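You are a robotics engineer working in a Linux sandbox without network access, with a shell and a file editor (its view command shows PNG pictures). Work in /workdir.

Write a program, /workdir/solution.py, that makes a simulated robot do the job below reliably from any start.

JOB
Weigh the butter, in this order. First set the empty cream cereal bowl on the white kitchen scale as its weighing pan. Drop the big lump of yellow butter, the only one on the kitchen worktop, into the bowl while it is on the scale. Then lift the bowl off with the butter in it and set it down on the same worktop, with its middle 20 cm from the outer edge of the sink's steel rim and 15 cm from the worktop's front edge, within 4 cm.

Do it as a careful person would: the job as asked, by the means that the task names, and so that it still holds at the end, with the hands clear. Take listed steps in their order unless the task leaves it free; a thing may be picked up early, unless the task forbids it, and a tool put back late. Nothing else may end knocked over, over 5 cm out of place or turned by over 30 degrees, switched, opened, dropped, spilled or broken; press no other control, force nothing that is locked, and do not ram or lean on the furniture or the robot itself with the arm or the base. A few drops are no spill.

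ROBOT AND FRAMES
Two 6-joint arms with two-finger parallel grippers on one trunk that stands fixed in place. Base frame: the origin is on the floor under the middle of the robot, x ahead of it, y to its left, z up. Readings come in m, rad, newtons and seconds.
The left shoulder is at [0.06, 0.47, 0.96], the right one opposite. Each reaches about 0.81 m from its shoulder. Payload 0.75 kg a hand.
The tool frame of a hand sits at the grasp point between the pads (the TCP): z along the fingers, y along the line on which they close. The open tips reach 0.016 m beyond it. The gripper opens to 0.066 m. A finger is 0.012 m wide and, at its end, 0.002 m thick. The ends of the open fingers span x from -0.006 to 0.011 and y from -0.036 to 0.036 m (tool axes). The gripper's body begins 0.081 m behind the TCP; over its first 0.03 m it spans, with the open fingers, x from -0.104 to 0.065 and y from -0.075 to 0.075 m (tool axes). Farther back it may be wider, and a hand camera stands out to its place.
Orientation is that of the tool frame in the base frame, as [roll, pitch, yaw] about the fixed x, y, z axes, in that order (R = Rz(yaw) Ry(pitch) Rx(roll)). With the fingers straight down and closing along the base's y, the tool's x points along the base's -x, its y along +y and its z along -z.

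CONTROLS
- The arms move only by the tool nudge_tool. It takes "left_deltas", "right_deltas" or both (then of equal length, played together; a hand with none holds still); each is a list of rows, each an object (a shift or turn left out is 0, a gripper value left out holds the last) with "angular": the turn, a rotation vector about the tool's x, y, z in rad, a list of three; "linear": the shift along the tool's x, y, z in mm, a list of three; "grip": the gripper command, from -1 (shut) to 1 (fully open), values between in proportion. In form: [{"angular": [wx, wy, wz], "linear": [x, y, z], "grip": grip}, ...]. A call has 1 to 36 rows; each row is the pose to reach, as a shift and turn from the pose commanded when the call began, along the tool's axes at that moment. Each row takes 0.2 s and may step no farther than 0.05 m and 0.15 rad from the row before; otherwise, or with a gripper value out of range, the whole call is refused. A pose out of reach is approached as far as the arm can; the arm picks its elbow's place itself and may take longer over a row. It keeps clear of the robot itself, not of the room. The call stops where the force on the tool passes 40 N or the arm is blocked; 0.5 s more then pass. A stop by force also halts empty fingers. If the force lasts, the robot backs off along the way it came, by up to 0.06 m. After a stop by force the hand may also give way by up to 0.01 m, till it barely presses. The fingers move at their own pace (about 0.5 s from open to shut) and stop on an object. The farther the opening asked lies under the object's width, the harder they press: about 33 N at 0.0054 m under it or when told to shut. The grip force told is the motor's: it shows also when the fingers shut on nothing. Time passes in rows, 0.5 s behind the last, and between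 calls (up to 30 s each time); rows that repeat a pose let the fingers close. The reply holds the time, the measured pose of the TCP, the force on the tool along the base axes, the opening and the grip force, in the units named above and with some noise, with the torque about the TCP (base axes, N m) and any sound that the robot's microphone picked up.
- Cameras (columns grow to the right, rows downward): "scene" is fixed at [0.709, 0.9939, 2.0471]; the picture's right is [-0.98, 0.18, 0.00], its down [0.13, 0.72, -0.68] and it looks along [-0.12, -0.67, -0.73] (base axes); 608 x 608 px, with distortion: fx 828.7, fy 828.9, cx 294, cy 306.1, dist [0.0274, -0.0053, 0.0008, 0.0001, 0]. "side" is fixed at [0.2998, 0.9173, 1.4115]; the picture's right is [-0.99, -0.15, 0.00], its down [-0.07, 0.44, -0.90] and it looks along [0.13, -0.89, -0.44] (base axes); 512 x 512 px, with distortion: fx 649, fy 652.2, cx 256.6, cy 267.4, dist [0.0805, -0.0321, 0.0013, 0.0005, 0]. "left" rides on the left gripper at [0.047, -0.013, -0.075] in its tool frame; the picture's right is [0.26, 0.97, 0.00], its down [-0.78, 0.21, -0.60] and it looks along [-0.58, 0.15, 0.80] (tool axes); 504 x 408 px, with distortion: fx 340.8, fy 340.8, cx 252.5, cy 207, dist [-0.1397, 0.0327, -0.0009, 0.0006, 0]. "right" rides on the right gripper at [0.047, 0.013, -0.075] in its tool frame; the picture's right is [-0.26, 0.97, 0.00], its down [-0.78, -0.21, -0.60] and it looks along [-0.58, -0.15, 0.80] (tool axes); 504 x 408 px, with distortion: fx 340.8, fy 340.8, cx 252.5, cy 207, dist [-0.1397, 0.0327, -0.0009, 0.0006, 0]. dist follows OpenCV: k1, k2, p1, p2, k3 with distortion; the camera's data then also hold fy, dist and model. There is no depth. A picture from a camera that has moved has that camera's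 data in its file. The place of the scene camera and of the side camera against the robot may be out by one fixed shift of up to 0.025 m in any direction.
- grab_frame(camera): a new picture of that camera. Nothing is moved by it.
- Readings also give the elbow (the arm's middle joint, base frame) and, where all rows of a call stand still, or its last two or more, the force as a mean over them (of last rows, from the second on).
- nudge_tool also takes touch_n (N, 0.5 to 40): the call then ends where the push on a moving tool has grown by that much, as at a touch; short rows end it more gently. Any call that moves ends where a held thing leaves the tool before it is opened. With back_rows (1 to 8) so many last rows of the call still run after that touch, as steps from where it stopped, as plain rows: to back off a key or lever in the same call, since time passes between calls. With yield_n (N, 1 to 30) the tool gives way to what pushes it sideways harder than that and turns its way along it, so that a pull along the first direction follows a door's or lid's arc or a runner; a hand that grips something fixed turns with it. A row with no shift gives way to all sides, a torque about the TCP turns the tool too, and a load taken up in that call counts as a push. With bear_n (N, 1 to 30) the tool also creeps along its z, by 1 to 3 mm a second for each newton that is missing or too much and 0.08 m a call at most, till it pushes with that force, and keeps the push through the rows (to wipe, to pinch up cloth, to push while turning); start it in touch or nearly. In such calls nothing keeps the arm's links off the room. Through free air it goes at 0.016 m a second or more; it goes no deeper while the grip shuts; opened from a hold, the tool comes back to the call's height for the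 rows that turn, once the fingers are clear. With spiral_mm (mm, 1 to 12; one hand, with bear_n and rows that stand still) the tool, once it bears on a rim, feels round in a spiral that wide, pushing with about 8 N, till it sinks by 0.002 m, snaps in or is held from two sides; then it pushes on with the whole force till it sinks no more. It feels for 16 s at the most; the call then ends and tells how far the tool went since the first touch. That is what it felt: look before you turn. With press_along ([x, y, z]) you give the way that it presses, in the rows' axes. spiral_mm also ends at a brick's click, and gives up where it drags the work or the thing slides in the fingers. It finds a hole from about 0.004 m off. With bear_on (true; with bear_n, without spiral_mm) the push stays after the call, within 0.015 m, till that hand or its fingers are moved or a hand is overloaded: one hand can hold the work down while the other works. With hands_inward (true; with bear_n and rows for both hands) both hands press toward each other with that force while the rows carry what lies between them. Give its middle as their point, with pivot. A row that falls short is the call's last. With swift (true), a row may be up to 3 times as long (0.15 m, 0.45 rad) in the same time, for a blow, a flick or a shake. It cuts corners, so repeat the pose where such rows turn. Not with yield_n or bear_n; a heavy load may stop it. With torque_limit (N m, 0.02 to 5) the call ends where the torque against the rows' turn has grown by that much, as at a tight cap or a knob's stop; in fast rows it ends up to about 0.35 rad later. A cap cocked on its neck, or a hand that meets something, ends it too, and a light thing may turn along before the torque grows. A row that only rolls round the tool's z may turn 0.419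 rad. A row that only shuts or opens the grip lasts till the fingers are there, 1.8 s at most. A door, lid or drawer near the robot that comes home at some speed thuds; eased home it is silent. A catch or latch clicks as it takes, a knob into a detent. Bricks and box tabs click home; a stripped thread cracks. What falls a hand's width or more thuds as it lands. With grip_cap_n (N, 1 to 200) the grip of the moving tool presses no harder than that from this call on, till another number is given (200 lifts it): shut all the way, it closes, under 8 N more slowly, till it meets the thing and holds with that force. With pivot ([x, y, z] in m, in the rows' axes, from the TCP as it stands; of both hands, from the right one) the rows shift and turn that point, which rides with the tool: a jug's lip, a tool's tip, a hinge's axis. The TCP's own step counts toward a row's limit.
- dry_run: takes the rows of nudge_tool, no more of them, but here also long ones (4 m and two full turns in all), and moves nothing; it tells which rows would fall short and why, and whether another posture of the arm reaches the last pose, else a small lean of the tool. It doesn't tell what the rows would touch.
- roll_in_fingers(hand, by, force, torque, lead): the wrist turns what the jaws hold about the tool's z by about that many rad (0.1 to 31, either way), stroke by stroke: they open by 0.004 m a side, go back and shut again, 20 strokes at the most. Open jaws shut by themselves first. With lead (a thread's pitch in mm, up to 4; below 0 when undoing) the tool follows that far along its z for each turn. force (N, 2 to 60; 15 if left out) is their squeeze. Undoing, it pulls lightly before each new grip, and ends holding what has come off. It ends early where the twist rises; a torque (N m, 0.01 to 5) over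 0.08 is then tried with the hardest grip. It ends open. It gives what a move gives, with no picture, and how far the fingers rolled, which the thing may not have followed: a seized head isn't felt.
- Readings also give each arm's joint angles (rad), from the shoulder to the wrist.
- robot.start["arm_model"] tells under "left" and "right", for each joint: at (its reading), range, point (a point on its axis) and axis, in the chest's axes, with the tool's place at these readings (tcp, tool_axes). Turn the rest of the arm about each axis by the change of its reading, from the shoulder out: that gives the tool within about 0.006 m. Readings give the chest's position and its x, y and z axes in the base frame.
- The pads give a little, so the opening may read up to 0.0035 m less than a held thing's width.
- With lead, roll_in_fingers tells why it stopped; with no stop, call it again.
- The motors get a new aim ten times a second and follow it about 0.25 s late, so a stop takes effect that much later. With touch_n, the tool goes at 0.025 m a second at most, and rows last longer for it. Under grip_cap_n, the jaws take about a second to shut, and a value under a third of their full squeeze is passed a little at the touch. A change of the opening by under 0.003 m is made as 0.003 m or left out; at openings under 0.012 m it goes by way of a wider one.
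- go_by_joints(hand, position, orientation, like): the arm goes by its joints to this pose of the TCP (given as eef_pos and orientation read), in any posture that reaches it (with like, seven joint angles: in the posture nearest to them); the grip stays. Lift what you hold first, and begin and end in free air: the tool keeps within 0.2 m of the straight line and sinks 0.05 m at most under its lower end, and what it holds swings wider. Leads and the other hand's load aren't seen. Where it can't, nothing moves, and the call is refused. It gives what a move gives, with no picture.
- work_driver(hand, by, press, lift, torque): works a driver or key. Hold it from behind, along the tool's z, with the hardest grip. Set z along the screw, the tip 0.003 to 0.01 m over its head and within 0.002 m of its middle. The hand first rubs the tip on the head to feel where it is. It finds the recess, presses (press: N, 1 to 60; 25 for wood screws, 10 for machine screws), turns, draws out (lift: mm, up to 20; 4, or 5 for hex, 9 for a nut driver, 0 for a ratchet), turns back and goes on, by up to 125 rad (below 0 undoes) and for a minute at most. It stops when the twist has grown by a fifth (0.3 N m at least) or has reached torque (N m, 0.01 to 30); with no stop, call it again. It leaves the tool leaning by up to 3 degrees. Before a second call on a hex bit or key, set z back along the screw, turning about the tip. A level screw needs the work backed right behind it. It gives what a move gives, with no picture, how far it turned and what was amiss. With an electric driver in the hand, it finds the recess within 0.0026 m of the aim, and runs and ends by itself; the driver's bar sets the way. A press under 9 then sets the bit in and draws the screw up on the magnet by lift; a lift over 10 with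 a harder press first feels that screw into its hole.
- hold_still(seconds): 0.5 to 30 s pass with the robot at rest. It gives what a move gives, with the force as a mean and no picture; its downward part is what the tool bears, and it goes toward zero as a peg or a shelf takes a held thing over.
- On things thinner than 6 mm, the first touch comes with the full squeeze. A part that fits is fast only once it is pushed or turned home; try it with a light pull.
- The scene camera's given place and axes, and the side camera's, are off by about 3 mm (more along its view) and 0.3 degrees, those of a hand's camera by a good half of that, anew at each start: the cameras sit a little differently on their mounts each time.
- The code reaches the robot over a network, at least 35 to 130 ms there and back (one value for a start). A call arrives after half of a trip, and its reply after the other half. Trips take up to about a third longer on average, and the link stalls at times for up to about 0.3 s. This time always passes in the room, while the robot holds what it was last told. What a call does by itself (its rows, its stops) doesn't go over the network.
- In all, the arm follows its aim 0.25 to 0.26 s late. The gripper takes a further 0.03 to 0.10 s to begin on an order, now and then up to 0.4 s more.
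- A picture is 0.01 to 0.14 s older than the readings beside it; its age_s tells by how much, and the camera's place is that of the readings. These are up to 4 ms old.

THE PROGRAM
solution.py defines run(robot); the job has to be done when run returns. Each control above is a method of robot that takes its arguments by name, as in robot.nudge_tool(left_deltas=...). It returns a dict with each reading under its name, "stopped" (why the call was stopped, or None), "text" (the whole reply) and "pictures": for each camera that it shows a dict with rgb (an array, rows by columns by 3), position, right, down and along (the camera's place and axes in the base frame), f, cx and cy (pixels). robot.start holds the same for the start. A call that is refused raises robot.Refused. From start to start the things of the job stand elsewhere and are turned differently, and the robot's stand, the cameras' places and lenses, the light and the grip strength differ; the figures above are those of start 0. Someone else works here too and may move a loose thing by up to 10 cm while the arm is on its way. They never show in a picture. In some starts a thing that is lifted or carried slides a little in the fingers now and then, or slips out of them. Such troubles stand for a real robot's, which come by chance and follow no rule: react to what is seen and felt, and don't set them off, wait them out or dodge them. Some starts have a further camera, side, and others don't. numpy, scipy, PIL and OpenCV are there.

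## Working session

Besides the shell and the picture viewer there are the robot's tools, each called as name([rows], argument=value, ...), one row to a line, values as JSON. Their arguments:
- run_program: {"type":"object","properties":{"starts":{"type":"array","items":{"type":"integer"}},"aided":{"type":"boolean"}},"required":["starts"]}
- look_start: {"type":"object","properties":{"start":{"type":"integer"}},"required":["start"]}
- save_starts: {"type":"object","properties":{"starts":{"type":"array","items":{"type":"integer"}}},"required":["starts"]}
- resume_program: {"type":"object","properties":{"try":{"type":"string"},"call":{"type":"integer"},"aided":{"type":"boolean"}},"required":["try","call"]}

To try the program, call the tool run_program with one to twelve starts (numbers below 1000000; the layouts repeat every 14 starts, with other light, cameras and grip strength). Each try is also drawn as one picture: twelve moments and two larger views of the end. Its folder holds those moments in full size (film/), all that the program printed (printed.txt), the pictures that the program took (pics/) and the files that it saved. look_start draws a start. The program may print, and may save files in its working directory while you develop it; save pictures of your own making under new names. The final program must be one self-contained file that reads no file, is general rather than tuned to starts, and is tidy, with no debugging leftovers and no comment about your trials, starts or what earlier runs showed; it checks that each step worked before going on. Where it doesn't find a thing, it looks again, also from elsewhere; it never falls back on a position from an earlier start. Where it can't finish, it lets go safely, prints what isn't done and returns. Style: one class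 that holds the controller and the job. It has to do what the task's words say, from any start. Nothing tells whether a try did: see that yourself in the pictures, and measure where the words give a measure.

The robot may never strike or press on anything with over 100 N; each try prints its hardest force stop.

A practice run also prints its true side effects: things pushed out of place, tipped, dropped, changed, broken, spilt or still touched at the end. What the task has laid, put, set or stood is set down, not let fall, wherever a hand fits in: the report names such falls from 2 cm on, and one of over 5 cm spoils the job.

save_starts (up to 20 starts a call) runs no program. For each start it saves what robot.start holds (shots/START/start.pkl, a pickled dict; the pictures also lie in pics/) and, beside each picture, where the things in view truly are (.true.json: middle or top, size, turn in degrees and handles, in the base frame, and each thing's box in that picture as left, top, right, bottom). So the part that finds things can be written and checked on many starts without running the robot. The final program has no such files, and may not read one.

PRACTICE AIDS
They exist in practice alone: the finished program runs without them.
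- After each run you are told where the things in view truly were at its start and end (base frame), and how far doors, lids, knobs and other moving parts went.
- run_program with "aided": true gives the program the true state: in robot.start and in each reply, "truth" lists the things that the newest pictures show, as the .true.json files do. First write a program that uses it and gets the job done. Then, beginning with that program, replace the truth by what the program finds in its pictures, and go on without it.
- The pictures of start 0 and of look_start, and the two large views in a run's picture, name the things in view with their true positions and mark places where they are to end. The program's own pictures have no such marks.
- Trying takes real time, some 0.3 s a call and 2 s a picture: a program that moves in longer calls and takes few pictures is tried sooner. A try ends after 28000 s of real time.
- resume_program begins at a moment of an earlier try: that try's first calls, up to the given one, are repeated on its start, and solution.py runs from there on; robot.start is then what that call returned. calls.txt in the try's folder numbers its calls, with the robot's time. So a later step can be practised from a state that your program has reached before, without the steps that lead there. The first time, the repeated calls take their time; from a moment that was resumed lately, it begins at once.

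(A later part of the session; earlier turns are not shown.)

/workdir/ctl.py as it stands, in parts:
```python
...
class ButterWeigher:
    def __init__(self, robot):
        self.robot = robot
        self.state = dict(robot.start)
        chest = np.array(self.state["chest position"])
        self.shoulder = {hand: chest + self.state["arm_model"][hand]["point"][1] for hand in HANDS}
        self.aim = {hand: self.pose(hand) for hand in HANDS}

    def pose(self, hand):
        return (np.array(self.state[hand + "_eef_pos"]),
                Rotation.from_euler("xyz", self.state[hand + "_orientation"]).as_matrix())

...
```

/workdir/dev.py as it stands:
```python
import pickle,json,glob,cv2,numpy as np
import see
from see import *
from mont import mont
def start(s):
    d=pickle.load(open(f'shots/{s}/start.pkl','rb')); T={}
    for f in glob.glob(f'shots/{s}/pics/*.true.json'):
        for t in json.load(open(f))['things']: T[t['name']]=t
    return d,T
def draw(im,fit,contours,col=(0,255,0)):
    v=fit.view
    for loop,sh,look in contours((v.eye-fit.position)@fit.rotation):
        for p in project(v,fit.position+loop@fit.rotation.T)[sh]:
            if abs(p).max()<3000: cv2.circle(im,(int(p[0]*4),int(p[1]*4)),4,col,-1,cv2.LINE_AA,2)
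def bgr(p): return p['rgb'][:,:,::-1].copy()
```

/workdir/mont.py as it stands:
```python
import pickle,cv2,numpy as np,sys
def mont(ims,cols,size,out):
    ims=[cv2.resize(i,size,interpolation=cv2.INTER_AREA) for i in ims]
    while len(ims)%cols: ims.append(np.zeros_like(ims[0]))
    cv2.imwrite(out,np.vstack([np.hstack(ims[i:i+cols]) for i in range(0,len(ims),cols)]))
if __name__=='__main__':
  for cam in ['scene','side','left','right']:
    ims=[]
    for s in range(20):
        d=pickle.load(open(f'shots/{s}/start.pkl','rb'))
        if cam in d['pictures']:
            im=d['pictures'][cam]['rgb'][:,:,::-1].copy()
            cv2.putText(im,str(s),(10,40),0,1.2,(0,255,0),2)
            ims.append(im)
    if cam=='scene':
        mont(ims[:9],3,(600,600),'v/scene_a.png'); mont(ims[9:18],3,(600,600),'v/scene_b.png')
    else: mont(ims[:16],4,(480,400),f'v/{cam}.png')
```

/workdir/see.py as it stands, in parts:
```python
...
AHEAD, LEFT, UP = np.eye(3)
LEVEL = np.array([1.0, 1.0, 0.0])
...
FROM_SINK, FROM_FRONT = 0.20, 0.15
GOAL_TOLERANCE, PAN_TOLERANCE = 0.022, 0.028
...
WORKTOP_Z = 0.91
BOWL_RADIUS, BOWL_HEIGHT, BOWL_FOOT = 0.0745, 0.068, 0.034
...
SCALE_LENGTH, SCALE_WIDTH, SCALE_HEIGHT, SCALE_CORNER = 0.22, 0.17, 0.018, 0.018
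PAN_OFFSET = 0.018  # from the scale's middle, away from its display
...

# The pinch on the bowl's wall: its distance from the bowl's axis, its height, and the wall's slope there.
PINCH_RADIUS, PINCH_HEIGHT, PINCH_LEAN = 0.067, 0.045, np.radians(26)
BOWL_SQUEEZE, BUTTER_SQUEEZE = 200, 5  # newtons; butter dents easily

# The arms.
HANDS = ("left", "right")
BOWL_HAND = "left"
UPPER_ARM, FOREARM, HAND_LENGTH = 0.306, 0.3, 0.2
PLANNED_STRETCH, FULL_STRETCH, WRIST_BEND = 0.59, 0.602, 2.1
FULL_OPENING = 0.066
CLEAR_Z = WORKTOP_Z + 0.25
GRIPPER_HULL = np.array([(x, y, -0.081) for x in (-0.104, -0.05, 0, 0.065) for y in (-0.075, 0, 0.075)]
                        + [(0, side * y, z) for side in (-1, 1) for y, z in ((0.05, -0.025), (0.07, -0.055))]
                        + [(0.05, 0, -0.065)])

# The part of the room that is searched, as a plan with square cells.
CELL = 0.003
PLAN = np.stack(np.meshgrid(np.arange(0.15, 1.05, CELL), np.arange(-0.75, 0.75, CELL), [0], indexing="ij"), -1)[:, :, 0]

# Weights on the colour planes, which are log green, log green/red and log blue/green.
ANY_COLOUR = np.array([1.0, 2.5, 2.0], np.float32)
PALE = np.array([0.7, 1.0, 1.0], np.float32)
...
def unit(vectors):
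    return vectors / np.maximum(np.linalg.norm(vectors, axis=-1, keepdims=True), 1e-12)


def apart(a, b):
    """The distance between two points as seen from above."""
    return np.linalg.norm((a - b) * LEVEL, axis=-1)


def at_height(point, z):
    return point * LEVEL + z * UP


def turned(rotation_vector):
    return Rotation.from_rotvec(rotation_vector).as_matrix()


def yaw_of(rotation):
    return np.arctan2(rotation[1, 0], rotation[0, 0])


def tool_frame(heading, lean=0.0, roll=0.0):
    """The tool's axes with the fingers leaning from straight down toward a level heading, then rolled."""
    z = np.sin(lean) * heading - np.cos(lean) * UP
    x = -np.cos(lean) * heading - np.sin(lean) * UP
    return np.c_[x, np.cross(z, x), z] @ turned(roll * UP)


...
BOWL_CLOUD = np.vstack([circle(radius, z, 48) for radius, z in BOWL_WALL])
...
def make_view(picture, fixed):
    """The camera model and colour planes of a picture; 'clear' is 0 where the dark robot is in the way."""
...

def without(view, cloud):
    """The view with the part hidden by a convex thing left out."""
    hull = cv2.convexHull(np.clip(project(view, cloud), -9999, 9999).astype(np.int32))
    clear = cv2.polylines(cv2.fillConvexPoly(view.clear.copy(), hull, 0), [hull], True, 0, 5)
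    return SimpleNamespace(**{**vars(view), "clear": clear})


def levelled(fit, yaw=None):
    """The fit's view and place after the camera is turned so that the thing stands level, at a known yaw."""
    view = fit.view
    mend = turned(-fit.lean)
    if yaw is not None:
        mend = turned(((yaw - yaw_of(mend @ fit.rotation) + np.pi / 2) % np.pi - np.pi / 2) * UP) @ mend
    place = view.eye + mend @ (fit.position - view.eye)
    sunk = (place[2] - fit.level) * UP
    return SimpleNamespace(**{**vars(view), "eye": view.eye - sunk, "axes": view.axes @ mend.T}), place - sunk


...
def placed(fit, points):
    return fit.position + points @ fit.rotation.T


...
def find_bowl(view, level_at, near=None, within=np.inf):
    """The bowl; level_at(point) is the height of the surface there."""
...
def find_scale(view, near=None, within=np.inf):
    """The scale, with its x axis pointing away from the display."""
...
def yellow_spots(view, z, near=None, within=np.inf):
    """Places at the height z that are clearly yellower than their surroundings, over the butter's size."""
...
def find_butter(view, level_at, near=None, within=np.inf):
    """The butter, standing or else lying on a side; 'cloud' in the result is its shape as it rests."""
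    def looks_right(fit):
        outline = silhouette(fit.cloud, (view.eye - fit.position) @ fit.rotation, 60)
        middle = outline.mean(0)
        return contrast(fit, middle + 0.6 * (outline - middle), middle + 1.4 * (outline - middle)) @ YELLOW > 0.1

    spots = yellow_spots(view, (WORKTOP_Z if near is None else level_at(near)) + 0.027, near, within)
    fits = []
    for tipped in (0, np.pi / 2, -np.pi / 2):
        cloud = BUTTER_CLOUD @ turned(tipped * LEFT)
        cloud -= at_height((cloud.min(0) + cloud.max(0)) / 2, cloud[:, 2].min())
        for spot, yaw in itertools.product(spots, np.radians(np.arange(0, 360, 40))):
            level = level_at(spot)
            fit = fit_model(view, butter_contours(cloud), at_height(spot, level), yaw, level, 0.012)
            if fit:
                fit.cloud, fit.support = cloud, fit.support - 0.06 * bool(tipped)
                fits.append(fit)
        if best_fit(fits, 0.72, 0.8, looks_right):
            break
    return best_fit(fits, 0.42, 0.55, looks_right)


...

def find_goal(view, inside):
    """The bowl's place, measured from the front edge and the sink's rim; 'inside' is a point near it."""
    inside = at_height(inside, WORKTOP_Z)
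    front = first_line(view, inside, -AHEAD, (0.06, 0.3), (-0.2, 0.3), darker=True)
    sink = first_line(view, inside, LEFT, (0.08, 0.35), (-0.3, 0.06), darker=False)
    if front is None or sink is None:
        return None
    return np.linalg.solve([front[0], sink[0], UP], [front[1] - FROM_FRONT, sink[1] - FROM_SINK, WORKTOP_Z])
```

View /workdir/v/c1.png

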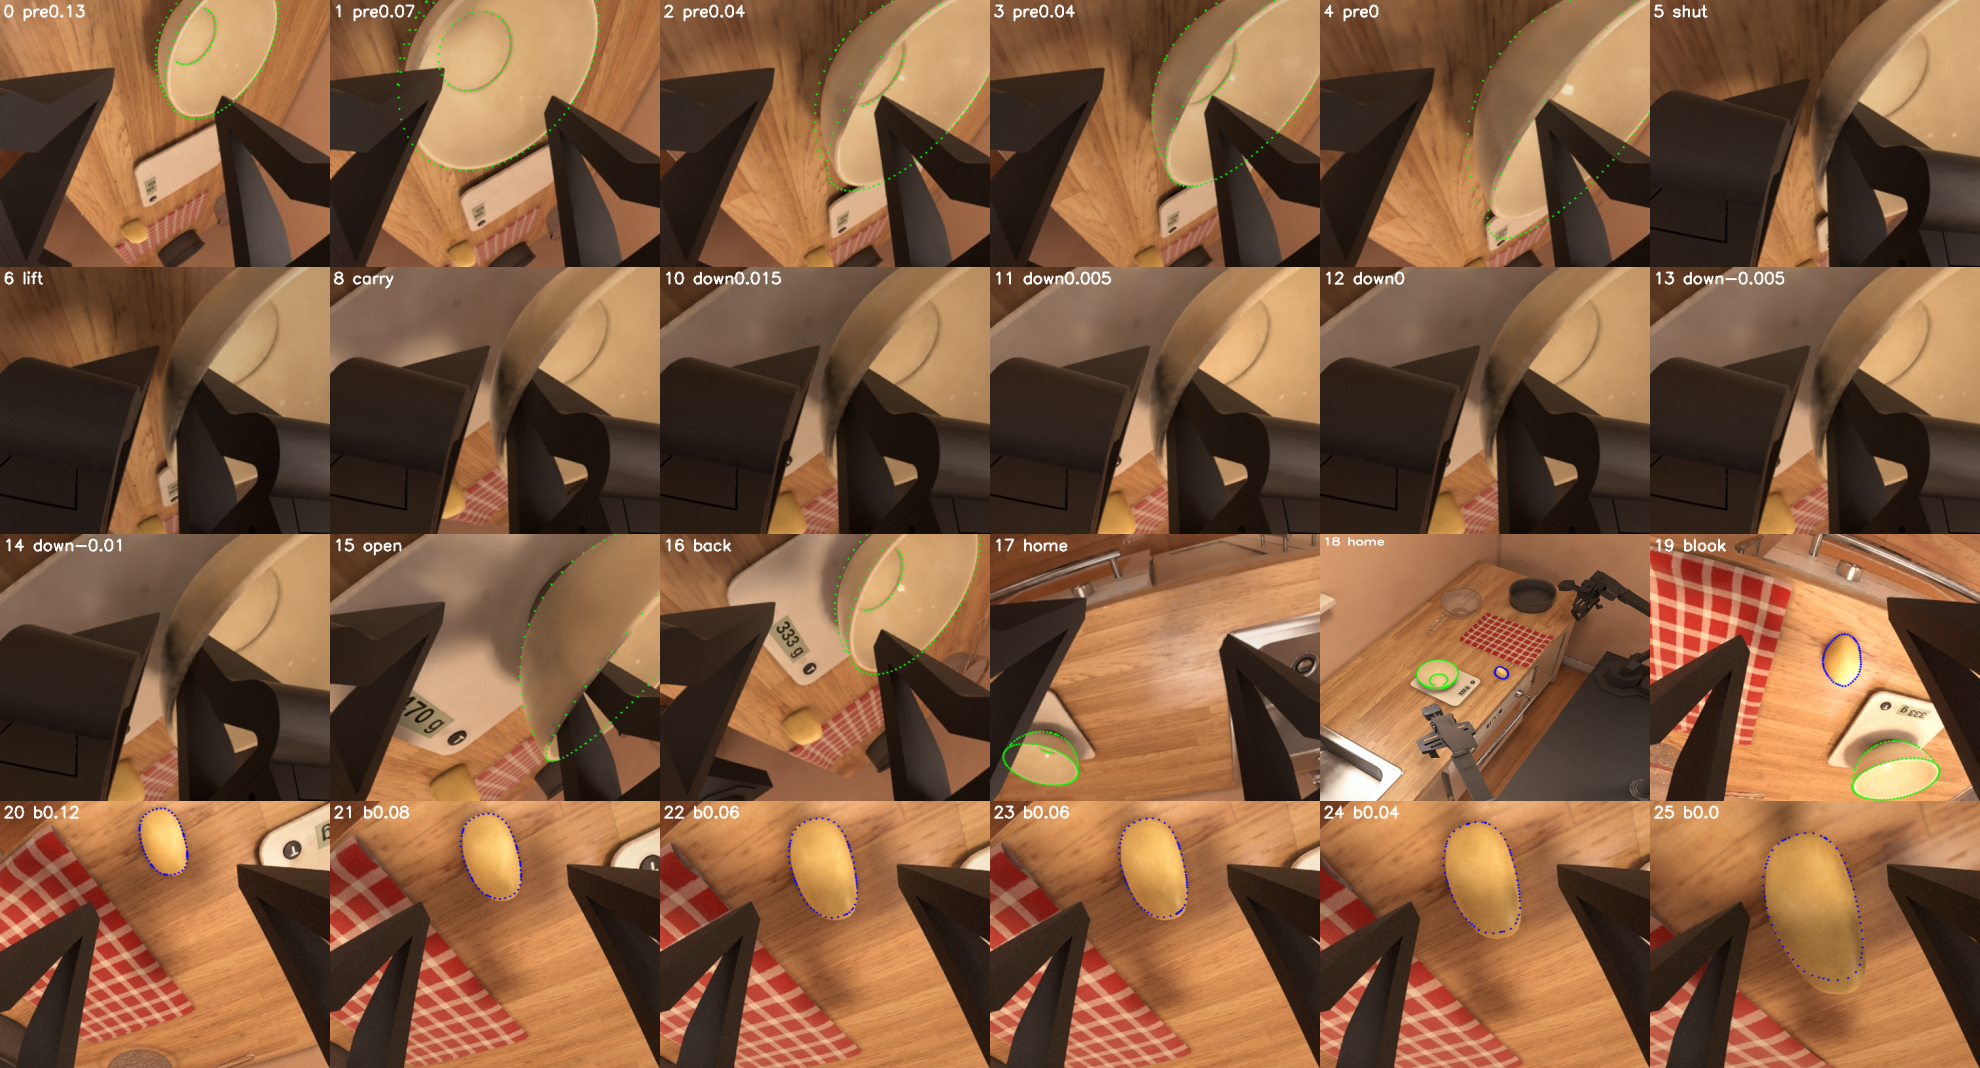

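View /workdir/v/c2.png

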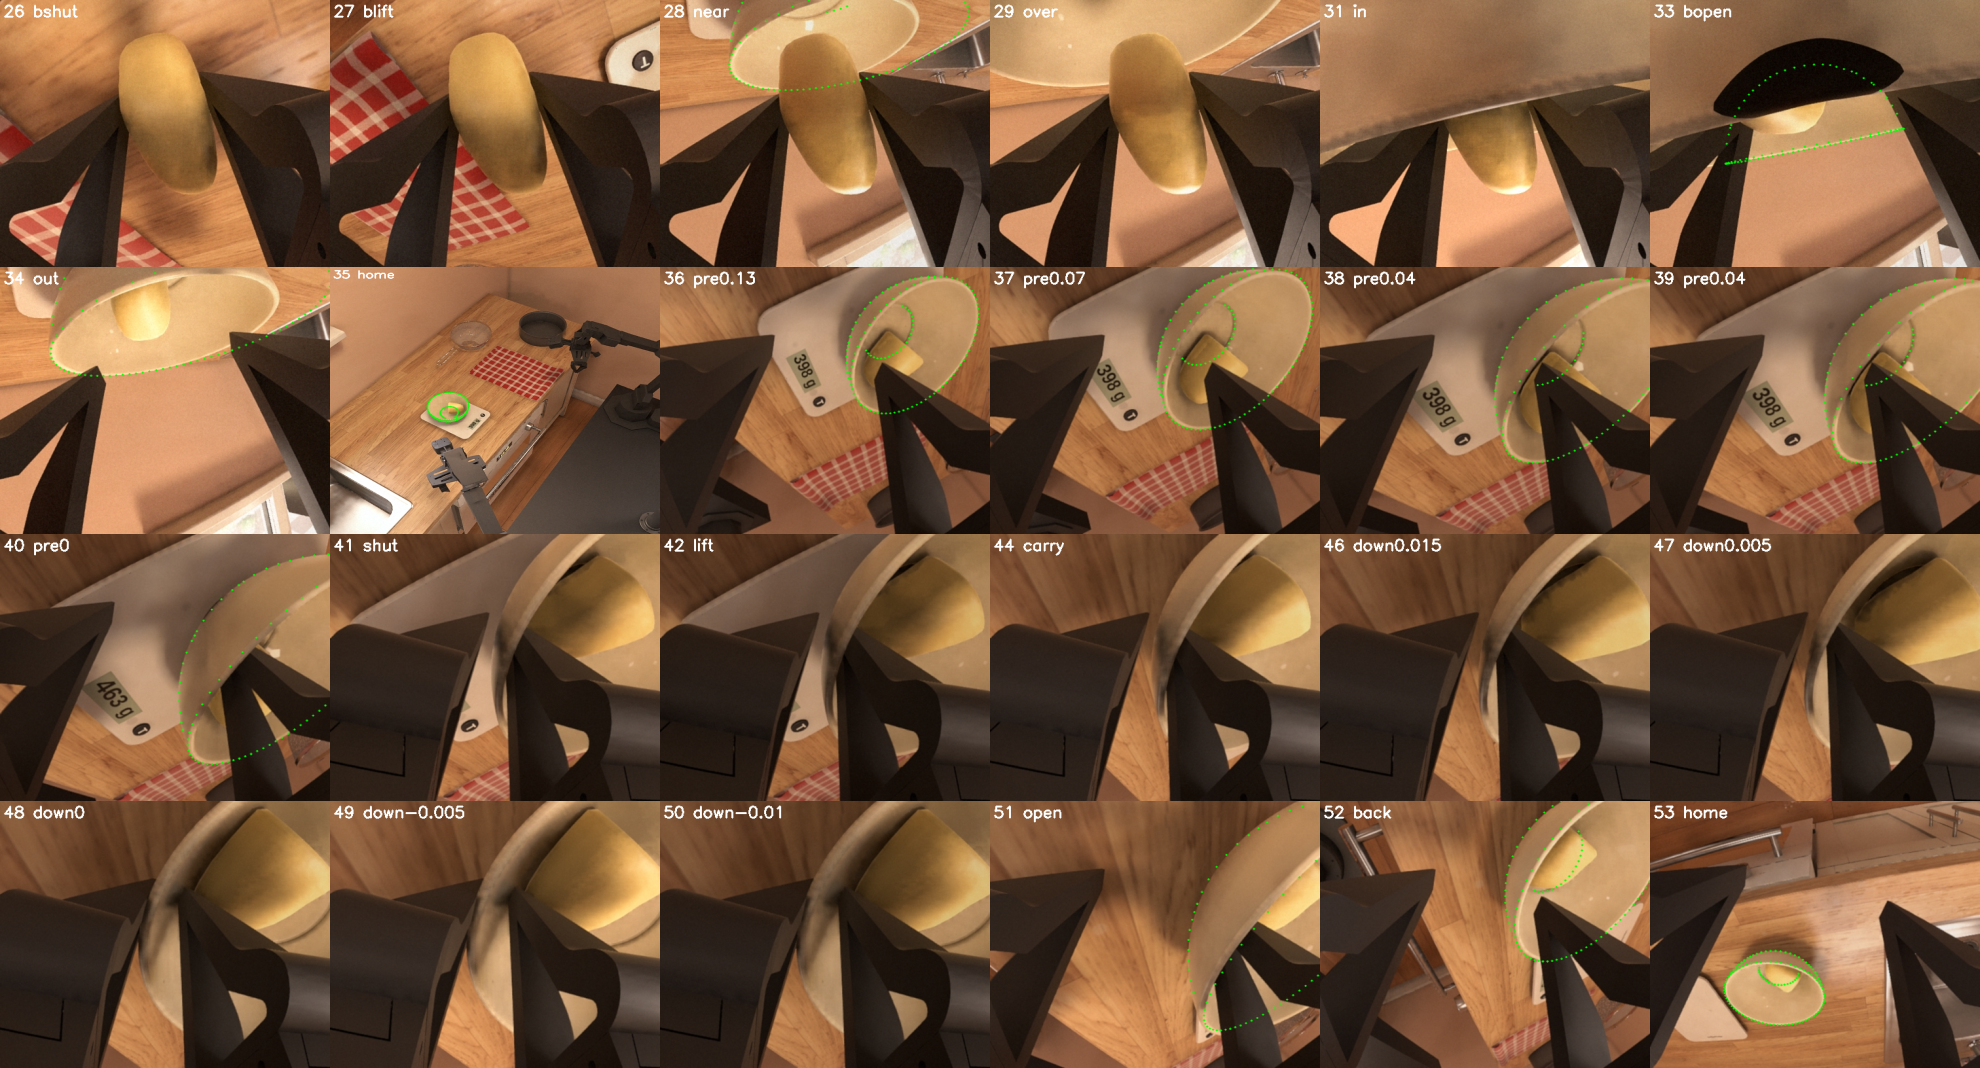

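```bash
cd /workdir && cat > t9.py <<'EOF'
from dev import *
np.set_printoptions(precision=3,suppress=True,linewidth=200)
SH={'l':np.array([.06,.47,.96]),'r':np.array([.06,-.47,.96])}
def lean(h,p,lo=0):
    u=unit((p-SH[h])*LEVEL)
    for t in range(lo,80):
        w=p-.2*tool_frame(u,np.radians(t))[:,2]-SH[h]
        if np.linalg.norm(w)<.59: return t
    return 99
for s in range(14):
    d,T=start(s)
    pan=np.array(T['kitchen scale pan']['top']); b=np.array(T['butter piece']['centre']); w=np.array(T['cereal bowl']['centre'])
    o=f"{s} pan {pan[:2]} bowl {w[:2]} butter {b[:2]} rel {(b-pan)[:2]} yaw {T['butter piece']['yaw']} cam {np.array(d['pictures']['scene']['position']).round(1)} {'S' if 'side' in d['pictures'] else '-'}"
    for h in 'lr':
        u=unit((pan-SH[h])*LEVEL)
        o+=f" |{h} pinch {lean(h,pan-.067*u+.07*UP)} pick {lean(h,b)} drop {lean(h,pan-.02*u+.09*UP)}"
    print(o)
print({k:(v.get('centre'),v.get('size')) for k,v in T.items()})
EOF
python3 t9.py
```

```text
0 pan [0.568 0.03 ] bowl [0.539 0.235] butter [ 0.365 -0.099] rel [-0.203 -0.129] yaw -145.0 cam [0.7 1.  2. ] S |l pinch 18 pick 24 drop 33 |r pinch 29 pick 0 drop 44
1 pan [ 0.518 -0.02 ] bowl [0.585 0.192] butter [ 0.327 -0.227] rel [-0.191 -0.207] yaw 11.0 cam [0.7 0.9 2. ] S |l pinch 18 pick 56 drop 33 |r pinch 10 pick 0 drop 25
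2 pan [0.518 0.08 ] bowl [0.665 0.285] butter [ 0.558 -0.068] rel [ 0.04  -0.148] yaw 174.0 cam [-0.2  0.8  1.8] S |l pinch 0 pick 50 drop 14 |r pinch 30 pick 22 drop 45
3 pan [0.518 0.08 ] bowl [0.703 0.324] butter [ 0.445 -0.071] rel [-0.073 -0.151] yaw -74.0 cam [0.6 1.1 2. ] S |l pinch 0 pick 29 drop 14 |r pinch 30 pick 0 drop 45
4 pan [0.518 0.03 ] bowl [0.539 0.278] butter [ 0.339 -0.127] rel [-0.179 -0.157] yaw 145.0 cam [0.8 0.6 1.9] S |l pinch 8 pick 27 drop 23 |r pinch 20 pick 0 drop 35
5 pan [ 0.618 -0.02 ] bowl [0.598 0.248] butter [ 0.451 -0.18 ] rel [-0.167 -0.16 ] yaw -102.0 cam [0.  0.6 2.2] S |l pinch 37 pick 61 drop 54 |r pinch 30 pick 0 drop 46
6 pan [ 0.568 -0.02 ] bowl [0.537 0.16 ] butter [ 0.376 -0.153] rel [-0.192 -0.133] yaw 55.0 cam [ 0.3 -0.9  2.1] S |l pinch 27 pick 39 drop 42 |r pinch 20 pick 0 drop 35
7 pan [ 0.518 -0.07 ] bowl [0.538 0.226] butter [ 0.293 -0.222] rel [-0.225 -0.152] yaw 179.0 cam [0.4 0.8 2.1] S |l pinch 28 pick 49 drop 43 |r pinch 1 pick 0 drop 16
8 pan [ 0.518 -0.07 ] bowl [0.567 0.136] butter [ 0.361 -0.231] rel [-0.157 -0.161] yaw 105.0 cam [0.5 1.3 1.9] S |l pinch 28 pick 63 drop 43 |r pinch 1 pick 0 drop 16
9 pan [0.568 0.03 ] bowl [0.706 0.324] butter [ 0.42  -0.182] rel [-0.148 -0.212] yaw -3.0 cam [0.5 1.2 2.2] S |l pinch 18 pick 55 drop 33 |r pinch 29 pick 0 drop 44
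10 pan [ 0.518 -0.12 ] bowl [0.638 0.139] butter [ 0.528 -0.314] rel [ 0.01  -0.194] yaw -71.0 cam [ 0.2 -0.9  2.2] S |l pinch 39 pick 99 drop 55 |r pinch 0 pick 0 drop 8
11 pan [0.518 0.08 ] bowl [0.712 0.254] butter [ 0.333 -0.039] rel [-0.185 -0.119] yaw 160.0 cam [0.8 0.7 1.8] S |l pinch 0 pick 5 drop 14 |r pinch 30 pick 0 drop 45
12 pan [ 0.518 -0.02 ] bowl [0.54  0.223] butter [ 0.374 -0.208] rel [-0.144 -0.188] yaw -71.0 cam [0.6 1.  1.9] S |l pinch 18 pick 56 drop 33 |r pinch 10 pick 0 drop 25
13 pan [ 0.518 -0.02 ] bowl [0.508 0.228] butter [ 0.334 -0.174] rel [-0.184 -0.154] yaw -11.0 cam [0.3 0.5 2. ] S |l pinch 18 pick 39 drop 33 |r pinch 10 pick 0 drop 25
{'cereal bowl': ([0.508, 0.228, 0.944], [0.15, 0.148, 0.068]), 'kitchen scale pan': (None, [0.146, 0.14]), 'butter piece': ([0.334, -0.174, 0.939], [0.037, 0.055, 0.058]), 'right kitchen unit worktop': (None, [1.197, 0.596]), 'tea towel': ([0.45, -0.382, 0.913], None), 'oven mode dial': ([0.265, 0.155, 0.806], None), 'cake tin': ([0.5, -0.68, 0.947], [0.21, 0.207, 0.075]), 'kitchen scale tare button': ([0.414, -0.075, 0.929], None), 'kitchen scale': ([0.5, -0.02, 0.919], [0.17, 0.22, 0.018])}
```

```bash
cd /workdir && python3 - <<'EOF'
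s=open('see.py').read()
old=s[s.index("# The pinch on the bowl's wall"):s.index("# The part of the room that is searched")]
new='''# The pinch on the bowl's wall: its distance from the bowl's axis, its height, and the wall's slope there.
PINCH_RADIUS, PINCH_HEIGHT, PINCH_LEAN = 0.067, 0.045, np.radians(26)
PINCH_OPENING, RELEASE_OPENING, FULL_OPENING = 0.044, 0.052, 0.066
BOWL_SQUEEZE, BUTTER_SQUEEZE = 200, 5  # newtons; butter dents easily
BOWL_WIDTHS, BUTTER_WIDTHS = (0.004, 0.02), (0.018, 0.061)  # the openings that tell of a good hold
BOWL_STANDOFFS, BUTTER_STANDOFFS = (0.12, 0.08, 0.05), (0.12, 0.085, 0.06, 0.03)
BOWL_LIFT, BUTTER_LIFT = 0.02, 0.035
MOST_STEPS = 14

# The arms. Lookouts are places for the left hand, from the scale's middle; the right hand mirrors them.
SIDES = {"left": 1, "right": -1}
BOWL_HAND = "left"
UPPER_ARM, FOREARM, HAND_LENGTH = 0.306, 0.3, 0.2
PLANNED_STRETCH, FULL_STRETCH, WRIST_BEND, WRIST_ROLL = 0.59, 0.602, 2.1, 2.3
MOST_LAG = 0.045  # how far the aim of the soft arm may lead the hand
LOOKOUTS = np.array([(-0.10, 0.41, 0.25), (-0.13, 0.24, 0.25), (-0.19, 0.48, 0.28)])
GRIPPER_HULL = np.array([(x, y, -0.081) for x in (-0.104, -0.05, 0, 0.065) for y in (-0.075, 0, 0.075)]
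                        + [(0, side * y, z) for side in (-1, 1) for y, z in ((0.05, -0.025), (0.07, -0.055))]
                        + [(0.05, 0, -0.065)])

'''
s=s.replace(old,new)
s=s.replace('''def without(view, cloud):''','''def changed(record, **fields):
    return SimpleNamespace(**{**vars(record), **fields})


def without(view, cloud):''')
s=s.replace('return SimpleNamespace(**{**vars(view), "clear": clear})','return changed(view, clear=clear)')
s=s.replace('return SimpleNamespace(**{**vars(view), "eye": view.eye - sunk, "axes": view.axes @ mend.T}), place - sunk','return changed(view, eye=view.eye - sunk, axes=view.axes @ mend.T), place - sunk')
s=s.replace('''def yaw_of(rotation):''','''def turn_between(frame, other):
    """The rotation vector, in a frame's own axes, that turns it into another."""
    return Rotation.from_matrix(frame.T @ other).as_rotvec()


def yaw_of(rotation):''')
s=s.replace('''def find_goal(view, inside):
    """The bowl's place, measured from the front edge and the sink's rim; 'inside' is a point near it."""
    inside = at_height(inside, WORKTOP_Z)
''','''def find_goal(view, scale):
    """The bowl's place, measured from the front edge and from the rim of the sink, left of the scale."""
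    inside = at_height(scale.position - 0.05 * AHEAD + 0.2 * LEFT, WORKTOP_Z)
''')
s=s.replace('''    return np.linalg.solve([front[0], sink[0], UP], [front[1] - FROM_FRONT, sink[1] - FROM_SINK, WORKTOP_Z])
''','''    offsets = front[1] - FROM_FRONT, sink[1] - FROM_SINK, WORKTOP_Z
    return SimpleNamespace(position=np.linalg.solve([front[0], sink[0], UP], offsets))


def shows_butter_in(view, bowl):
    return bool(yellow_spots(view, bowl.level + 0.04, bowl.position, 0.04))


def agreed(findings):
    """The first finding that another one bears out, else the first there is, else None."""
    findings = [finding for finding in findings if finding]
    borne_out = [a for a, b in itertools.permutations(findings, 2) if apart(a.position, b.position) < 0.025]
    return next(iter(borne_out + findings), None)
''')
open('see.py','w').write(s)
EOF
cat > job.py <<'EOF'


# ---------------------------------------------------------------- the robot and its job

class ButterWeigher:
    """Drives the arms and does the job. After each step it looks over the worktop and picks the next step
    by what it sees, so a step that fails (it raises RuntimeError) or misses is done again."""

    def __init__(self, robot):
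        self.robot = robot
        self.state = dict(robot.start)
        chest = np.array(self.state["chest position"])
        self.shoulder = {hand: chest + self.state["arm_model"][hand]["point"][1] for hand in SIDES}
        self.aim = {hand: self.pose(hand) for hand in SIDES}
        self.fixed_cameras = [camera for camera in ("scene", "side") if camera in robot.start["pictures"]]
        self.mends = {}  # for each viewpoint, the shift and turn that set its camera right
        self.lookout = 0
        self.scale = self.bowl = self.butter = self.goal = None
        self.load = None  # what a hand holds
        self.butter_carried = self.filled = False

    # ---- reach

    def pose(self, hand):
        return (np.array(self.state[hand + "_eef_pos"]),
                Rotation.from_euler("xyz", self.state[hand + "_orientation"]).as_matrix())

    def heading(self, hand, point):
        return unit((point - self.shoulder[hand]) * LEVEL)

    def wrist(self, hand, position, frame):
        return position - HAND_LENGTH * frame[:, 2] - self.shoulder[hand]

    def reachable(self, hand, position, frame):
        wrist = self.wrist(hand, position, frame)
        stretch = np.linalg.norm(wrist)
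        if not 0.22 < stretch < PLANNED_STRETCH:
            return False
        dip = np.arccos((stretch ** 2 + FOREARM ** 2 - UPPER_ARM ** 2) / (2 * stretch * FOREARM))
        rise = np.arcsin(wrist[2] / stretch) - dip
        forearm = np.cos(rise) * unit(wrist * LEVEL) + np.sin(rise) * UP
        return 0.15 < np.arccos(forearm @ frame[:, 2]) < WRIST_BEND

    def least_lean(self, hand, position, least=0.0):
        """How far from straight down the fingers have to lean outward to reach a point."""
        for lean in np.arange(least, 1.15, 0.02):
            if self.reachable(hand, position, tool_frame(self.heading(hand, position), lean)):
                return lean
        raise RuntimeError(f"a place is out of the {hand} arm's reach")

    def frame_at(self, hand, position, roll=0.0):
        return tool_frame(self.heading(hand, position), self.least_lean(hand, position), roll)

    # ---- moving

    def play(self, hand, rows, **options):
        """Send rows to a hand and note the readings; tells whether the rows ran to their end."""
        reply = self.robot.nudge_tool(**{hand + "_deltas": rows}, **options)
        self.state.update(reply)
        if reply["stopped"] or "short" in reply["text"]:
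            self.aim[hand] = self.pose(hand)
            return False
        return True

    def send(self, hand, position, frame):
        """Move a hand's aim in a straight line, within the arm's reach."""
        wrist = self.wrist(hand, position, frame)
        position = position - unit(wrist) * max(np.linalg.norm(wrist) - FULL_STRETCH, 0)
        start, start_frame = self.aim[hand]
        shift, turn = start_frame.T @ (position - start), turn_between(start_frame, frame)
        pace = 0.015 if self.load else 0.035
        count = min(int(max(np.linalg.norm(shift) / pace, np.linalg.norm(turn) / (3.7 * pace))) + 1, 35)
        rows = [{"linear": (1000 * share * shift).tolist(), "angular": (share * turn).tolist()}
                for share in np.r_[np.linspace(0, 1, count + 1)[1:], 1]]
        if self.play(hand, rows):
            self.aim[hand] = position, frame
        elif self.state["stopped"]:
            raise RuntimeError(f"the {hand} arm stopped: {self.state['stopped']}")

    def move(self, hand, position, frame=None, within=0.015, stride=1.0):
        """Bring a hand to a pose. The soft arm rests off its aim, so the aim is mended after each stride."""
        start, start_frame = self.pose(hand)[0], self.aim[hand][1]
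        turn = np.zeros(3) if frame is None else turn_between(start_frame, frame)
        strides = int(np.linalg.norm(position - start) / stride) + 1
        for done in range(1, strides + 4):
            share = min(done / strides, 1)
            lag = self.aim[hand][0] - self.pose(hand)[0]
            lag = unit(lag) * min(np.linalg.norm(lag), MOST_LAG)
            self.send(hand, start + share * (position - start) + lag, start_frame @ turned(share * turn))
            if self.load and not self.holds():
                raise RuntimeError(f"the {self.load.name} slipped out of the fingers")
            miss = np.linalg.norm(position - self.pose(hand)[0])
            if share == 1 and miss < within:
                return
        if miss > within + 0.015:
            raise RuntimeError(f"the {hand} hand did not get to its place")

    def open_to(self, hand, opening):
        openings = np.linspace(self.state[hand + "_opening"], opening, 4 if self.load else 2)[1:]
        self.play(hand, [{"grip": float(np.clip(2 * width / FULL_OPENING - 1, -1, 1))} for width in openings])

    def take(self, hand, name, thing, squeeze, widths):
        """Shut the fingers on a thing and check by their opening that they have it."""
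        self.play(hand, [{"grip": -1}] * 3, grip_cap_n=squeeze)
        position, frame = self.pose(hand)
        self.load = SimpleNamespace(hand=hand, name=name, widths=widths, hang=position[2] - thing.level,
                                    offset=frame.T @ (thing.position - position))
        if not self.holds():
            raise RuntimeError(f"the fingers did not get hold of the {name}")

    def holds(self):
        return self.load.widths[0] < self.state[self.load.hand + "_opening"] < self.load.widths[1]

    def lower(self):
        """Lower the load in small steps until the surface under it holds the hand up."""
        hand = self.load.hand
        position, frame = self.pose(hand)
        resting = self.level_at(position + frame @ self.load.offset) + self.load.hang
        heights = [position[2]]
        while heights[-1] > resting - 0.005 and len(heights) < 30:
            steps = 2 if heights[-1] < resting + 0.012 else 5
            if len(heights) > steps and heights[-1 - steps] - heights[-1] < 0.0015 * steps:
                return
            drift = (position - self.pose(hand)[0]) * LEVEL
            self.send(hand, self.aim[hand][0] + 0.5 * drift - 0.006 * UP, self.aim[hand][1])
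            heights.append(self.pose(hand)[0][2])

    def back_off(self, hand, distance):
        """Draw a hand up and back, midway between straight up and the line of its fingers."""
        position, frame = self.pose(hand)
        self.move(hand, position + distance * unit(UP - frame[:, 2]), stride=0.018)

    def let_go(self, hand, set_down=True):
        """Set down what the hand holds, open the fingers and get clear."""
        try:
            if set_down and self.load and self.holds():
                self.lower()
        finally:
            self.open_to(hand, min(max(self.state[hand + "_opening"] + 0.018, RELEASE_OPENING), FULL_OPENING))
            self.load = None
            self.back_off(hand, 0.08)

    # ---- looking

    def look(self, camera):
        return make_view(self.robot.grab_frame(camera=camera)["pictures"][camera], camera not in SIDES)

    def level_at(self, point):
        """The height of the surface under a point."""
        x, y, _ = np.abs((point - self.scale.position) @ self.scale.rotation)
        return WORKTOP_Z + SCALE_HEIGHT * (x < SCALE_LENGTH / 2 and y < SCALE_WIDTH / 2)

    def pan(self):
        return placed(self.scale, PAN_OFFSET * AHEAD + SCALE_HEIGHT * UP)

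    def go_to_lookout(self, lookout, middle):
        """Hold both hands high, to either side of a point, with their cameras facing it."""
        self.lookout = lookout
        for hand in ("right", "left"):
            position = middle + LOOKOUTS[lookout] * [1, SIDES[hand], 1]
            heading = self.heading(hand, position)
            frame = self.frame_at(hand, position, np.arctan2(heading[1], heading[0]) + SIDES[hand] * np.pi / 2)
            if np.linalg.norm(position - self.pose(hand)[0]) > 0.03:
                self.move(hand, position, frame, within=0.03)
            if self.state[hand + "_opening"] < FULL_OPENING - 0.003:
                self.open_to(hand, FULL_OPENING)

    def mended(self, camera, view):
        """A view set right by where the scale was first seen from there; None if it never was."""
        viewpoint = camera if view.fixed else (camera, self.lookout)
        if viewpoint not in self.mends:
            fit = find_scale(view, self.scale.position, 0.08)
            if fit is None:
                return None if view.fixed else view
            level_view, place = levelled(fit, yaw_of(self.scale.rotation))
            self.mends[viewpoint] = level_view.eye - view.eye + self.scale.position - place, view.axes.T @ level_view.axes
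        shift, turn = self.mends[viewpoint]
        return changed(view, eye=view.eye + shift, axes=view.axes @ turn)

    def overviews(self, hands=tuple(SIDES)):
        """New views from the fixed cameras and from hands that are at their lookouts, the best camera first."""
        cameras = self.fixed_cameras[:1] + list(hands) + self.fixed_cameras[1:]
        return [view for view in (self.mended(camera, self.look(camera)) for camera in cameras) if view]

    def get_bearings(self):
        """Find the scale, bring the cameras to agree on its place, and measure out the bowl's last place."""
        fixed = [(camera, make_view(self.robot.start["pictures"][camera], True)) for camera in self.fixed_cameras]
        fits = [find_scale(view) for _, view in fixed]
        for lookout in range(len(LOOKOUTS)):
            rough = agreed(fits)
            self.go_to_lookout(lookout, rough.position if rough else 0.55 * AHEAD + WORKTOP_Z * UP)
            from_hands = [(hand, self.look(hand)) for hand in SIDES]
            if self.scale is None:
                near = [fit for fit in (find_scale(view) for _, view in from_hands)
                        if fit and not (rough and apart(fit.position, rough.position) > 0.08)]
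                first = rough or agreed(near)
                if first:
                    yaw = yaw_of(first.rotation)
                    place = np.mean([levelled(fit, yaw)[1] for fit in near or [first]], 0)
                    self.scale = SimpleNamespace(position=place, rotation=turned(yaw * UP))
            if self.scale:
                views = [self.mended(camera, view) for camera, view in from_hands[:1] + fixed + from_hands[1:]]
                self.goal = agreed(find_goal(view, self.scale) for view in views if view)
            if self.goal:
                return
            fixed = [(camera, self.look(camera)) for camera in self.fixed_cameras]
            fits += [find_scale(view) for _, view in fixed]
        raise RuntimeError("the sink or the front edge was not found" if self.scale else "the scale was not found")

    def survey(self):
        """Note where the things are now, from one lookout after another until all are found."""
        views = []
        for lookout in range(len(LOOKOUTS)):
            self.go_to_lookout(lookout, self.scale.position)
            views += self.overviews()
            self.bowl = agreed(find_bowl(view, self.level_at) for view in views)
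            if self.bowl is None:
                continue
            beside_bowl = [without(view, placed(self.bowl, BOWL_CLOUD)) for view in views]
            scales = [find_scale(view, self.scale.position, 0.14) for view in beside_bowl]
            if sum(apart(fit.position, self.scale.position) > 0.025 for fit in scales if fit) > len(views) / 2:
                self.scale = agreed(scales)
            self.butter = agreed(find_butter(view, self.level_at) for view in beside_bowl)
            self.filled = self.butter_carried and any(shows_butter_in(view, self.bowl) for view in views)
            if self.filled or self.butter:
                return
        raise RuntimeError(f"the {'butter' if self.bowl else 'bowl'} was not found")

    def approach(self, hand, name, thing, find, grasp, standoffs):
        """Close in on a thing, aiming anew by each picture of the hand's camera; gives where it was last seen."""
        stage = 0
        for _ in range(3 * len(standoffs)):
            position, frame = grasp(thing)
            self.move(hand, position - standoffs[stage] * frame[:, 2], frame, within=0.007 if stage else 0.015)
            seen = find(self.look(hand), self.level_at, thing.position, 0.14)
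            if seen is None:
                raise RuntimeError(f"the {name} was lost from the hand's view")
            shift, thing = apart(seen.position, thing.position), seen
            if shift > 0.03 and stage:
                self.back_off(hand, standoffs[0] - standoffs[stage])
                stage = 0
            elif shift < (0.012 if stage else 0.03):
                stage += 1
            if stage == len(standoffs):
                self.move(hand, grasp(thing)[0], within=0.004, stride=0.018)
                return thing
        raise RuntimeError(f"the hand could not line up with the {name}")

    # ---- the bowl

    def pinch(self, foot, held=False):
        """The pose that pinches the near wall of a bowl that stands on 'foot'.

        Far out, the fingers lean more than the wall does. A held bowl then tips, and rests on its foot's near edge.
        """
        heading = self.heading(BOWL_HAND, foot)
        edge = foot - BOWL_FOOT * heading
        arm = PINCH_HEIGHT * UP - (PINCH_RADIUS - BOWL_FOOT) * heading
        lean = self.least_lean(BOWL_HAND, edge + arm + BOWL_LIFT * UP, PINCH_LEAN)
        tip = turned(held * (lean - PINCH_LEAN) * np.cross(heading, UP))
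        return edge + tip @ arm, tool_frame(heading, lean, np.pi / 2)

    def move_bowl(self, place):
        """Take the bowl by its wall, carry it just clear of the scale and set it down on a place."""
        self.open_to(BOWL_HAND, PINCH_OPENING)
        try:
            bowl = self.approach(BOWL_HAND, "bowl", self.bowl, find_bowl, self.pinch, BOWL_STANDOFFS)
            self.take(BOWL_HAND, "bowl", bowl, BOWL_SQUEEZE, BOWL_WIDTHS)
            misread = bowl.position - self.bowl.position
            place = place + (misread if apart(misread, 0) < 0.025 else misread[2] * UP)
            carry_z = max(bowl.level, self.level_at(place)) + misread[2] + BOWL_LIFT
            position, frame = self.pinch(place, held=True)
            self.load.hang = position[2] - self.level_at(place)
            self.move(BOWL_HAND, *self.pinch(at_height(bowl.position, carry_z), held=True), within=0.006, stride=0.015)
            self.move(BOWL_HAND, position + (carry_z - place[2]) * UP, frame, within=0.006, stride=0.04)
        finally:
            self.let_go(BOWL_HAND)

    # ---- the butter

    def is_free(self, position, frame):
        """Whether the gripper keeps clear of the worktop, the scale and the bowl."""
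        return all(point[2] > 0.012 + (self.bowl.level + BOWL_HEIGHT if apart(point, self.bowl.position)
                                       < BOWL_RADIUS + 0.015 else self.level_at(point))
                   for point in position + GRIPPER_HULL @ frame.T)

    def butter_grasp(self, hand, butter):
        """The most upright pose that closes across the butter's narrow way, within reach and clear of things."""
        position = butter.position + (0.026 if butter.standing else 0.022) * UP
        narrow = yaw_of(butter.rotation) + butter.standing * np.pi / 2
        choices = []
        for flip, pitch, bank in itertools.product((0, np.pi), np.arange(-5, 6) * 0.15, np.arange(-3, 4) * 0.12):
            frame = tool_frame(turned((narrow + flip) * UP) @ AHEAD, pitch) @ turned(bank * AHEAD)
            roll = np.linalg.norm(turn_between(tool_frame(self.heading(hand, position)), frame))
            if roll < WRIST_ROLL and all(self.reachable(hand, position - back * frame[:, 2], frame)
                                         for back in (0, BUTTER_STANDOFFS[0])):
                turn = np.linalg.norm(turn_between(self.aim[hand][1], frame))
                choices.append((abs(pitch) + 2 * abs(bank) + 0.2 * turn + 2 * (not self.is_free(position, frame)), frame))
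        if not choices:
            raise RuntimeError("the butter is out of reach")
        return position, min(choices, key=lambda choice: choice[0])[1]

    def drop_butter(self):
        """Take the butter with the hand on its side, bring it low to the bowl's side, then over and into the bowl."""
        hand, other = ("left", "right") if self.butter.position[1] > self.bowl.position[1] + 0.05 else ("right", "left")
        rim = self.bowl.position + BOWL_HEIGHT * UP
        inside = rim - 0.02 * self.heading(hand, rim) - 0.006 * UP
        above = inside + 0.066 * UP
        beside = rim - 0.04 * AHEAD + 0.16 * SIDES[hand] * LEFT
        frame = self.frame_at(hand, above)
        arrived = False
        try:
            butter = self.approach(hand, "butter", self.butter, find_butter,
                                   lambda seen: self.butter_grasp(hand, seen), BUTTER_STANDOFFS)
            self.take(hand, "butter", butter, BUTTER_SQUEEZE, BUTTER_WIDTHS)
            self.butter_carried = True
            low = self.pose(hand)[0] + BUTTER_LIFT * UP
            self.move(hand, low, within=0.008)
            beside = at_height(beside, low[2])
            self.move(hand, beside, self.frame_at(hand, beside), stride=0.06)
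            beside = at_height(beside, above[2])
            self.move(hand, beside, self.frame_at(hand, beside), within=0.01)
            self.move(hand, above, frame, within=0.008, stride=0.06)
            bowls = [find_bowl(view, self.level_at, self.bowl.position, 0.14) for view in self.overviews([other])]
            if min((apart(bowl.position, rim) for bowl in bowls if bowl), default=0) > 0.025:
                self.move(hand, beside, self.frame_at(hand, beside))
                raise RuntimeError("the bowl was moved")
            self.move(hand, inside, self.frame_at(hand, inside), within=0.007, stride=0.025)
            arrived = True
        finally:
            self.let_go(hand, set_down=not arrived)

    # ---- the job

    def steps_left(self):
        """What is still to be done by the last survey, in order, each as (words, action)."""
        steps = [("setting the bowl on the scale", lambda: self.move_bowl(self.pan())),
                 ("dropping the butter into the bowl", self.drop_butter),
                 ("setting the bowl down by the sink", lambda: self.move_bowl(self.goal.position))]
        if self.bowl is None:
            return steps[2 * self.filled:]
        if self.filled:
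            return steps[2 + int(apart(self.bowl.position, self.goal.position) < GOAL_TOLERANCE):]
        return steps[int(apart(self.bowl.position, self.pan()) < PAN_TOLERANCE):]

    def run(self):
        trouble = "the tries are used up"
        try:
            self.get_bearings()
            self.survey()
            for _ in range(MOST_STEPS):
                words, action = self.steps_left()[0]
                try:
                    action()
                except (RuntimeError, self.robot.Refused) as failure:
                    print(f"Trouble in {words}: {failure}.")
                self.survey()
                if not self.steps_left():
                    miss = apart(self.bowl.position, self.goal.position)
                    print(f"Done: the bowl with the butter stands {100 * miss:.1f} cm from its place.")
                    return
        except (RuntimeError, self.robot.Refused) as failure:
            trouble = failure
        print(f"Not done, as {trouble}: {', '.join(words for words, _ in self.steps_left())}.")


def run(robot):
    ButterWeigher(robot).run()
EOF
python3 - <<'EOF'
s=open('/workdir/see.py').read()
s=s.replace("""    \"\"\"The butter, standing or else lying on a side; 'cloud' in the result is its shape as it rests.\"\"\"""","""    \"\"\"The butter, 'standing' or else lying on a side; 'cloud' in the result is its shape as it rests.\"\"\"""")
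s=s.replace("""                fit.cloud, fit.support = cloud, fit.support - 0.06 * bool(tipped)
                fits.append(fit)""","""                fits.append(changed(fit, cloud=cloud, standing=not tipped, support=fit.support - 0.06 * bool(tipped)))""")
open('/workdir/see.py','w').write(s)
EOF
cat > dbg.py <<'EOF'


# ---- development log
import pickle, sys, traceback
_plain_run = run
DEBUG_SHOTS = ("take", "let_go", "lower", "back_off")


def run(robot):
    log, truth = [], {}
    job = None

    class Proxy:
        start = robot.start
        Refused = robot.Refused

        def __getattr__(self, name):
            def call(**kw):
                tags = [f.name for f in traceback.extract_stack()[:-1] if hasattr(ButterWeigher, f.name) and f.name not in ("run", "play", "send", "look")]
                r = getattr(robot, name)(**kw)
                for t in r.get("truth", []):
                    truth[t["name"]] = t
                if name == "nudge_tool" and "truth" in robot.start and job.state.get("dbg", True) and any(t in DEBUG_SHOTS for t in tags) and tags[-1] in ("take", "open_to"):
                    for t in robot.grab_frame(camera="scene").get("truth", []):
                        truth[t["name"]] = t
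                log.append(dict(kind=name, tags=tags, kw=kw, reply={k: v for k, v in r.items() if k not in ("pictures", "truth")}, pic=r.get("pictures") or None,
                                truth=dict(truth), aim=dict(job.aim), n=len(log)))
                return r
            return call

    def strip(f):
        return f and {k: v for k, v in vars(f).items() if k not in ("view", "cloud")}

    def wrap(name):
        inner = globals()[name]
        def outer(view, *a, **k):
            f = inner(view, *a, **k)
            log.append(dict(kind=name, eye=view.eye, fit=f if isinstance(f, bool) else strip(f), truth=dict(truth), n=len(log)))
            return f
        globals()[name] = outer
    for name in ("find_bowl", "find_butter", "find_scale", "find_goal", "shows_butter_in"):
        wrap(name)
    for t in robot.start.get("truth", []):
        truth[t["name"]] = t
    job = ButterWeigher(Proxy())
    survey = job.survey
    def logged_survey():
        survey()
        log.append(dict(kind="survey", scale=strip(job.scale), bowl=strip(job.bowl), butter=strip(job.butter), goal=strip(job.goal), filled=job.filled, truth=dict(truth), n=len(log)))
    job.survey = logged_survey
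    try:
        job.run()
    finally:
        pickle.dump(dict(log=log, start={k: v for k, v in robot.start.items()}), open("log.pkl", "wb"))
EOF
cat > mk.sh <<'EOF'
#!/bin/bash
cd /workdir
if [ "$1" = dbg ]; then cat see.py job.py dbg.py > solution.py; else cat see.py job.py > solution.py; fi
cat see.py job.py > full.py
python3 -c "import solution" && wc -l solution.py
EOF
chmod +x mk.sh; ./mk.sh dbg
```

```text
895 solution.py
```

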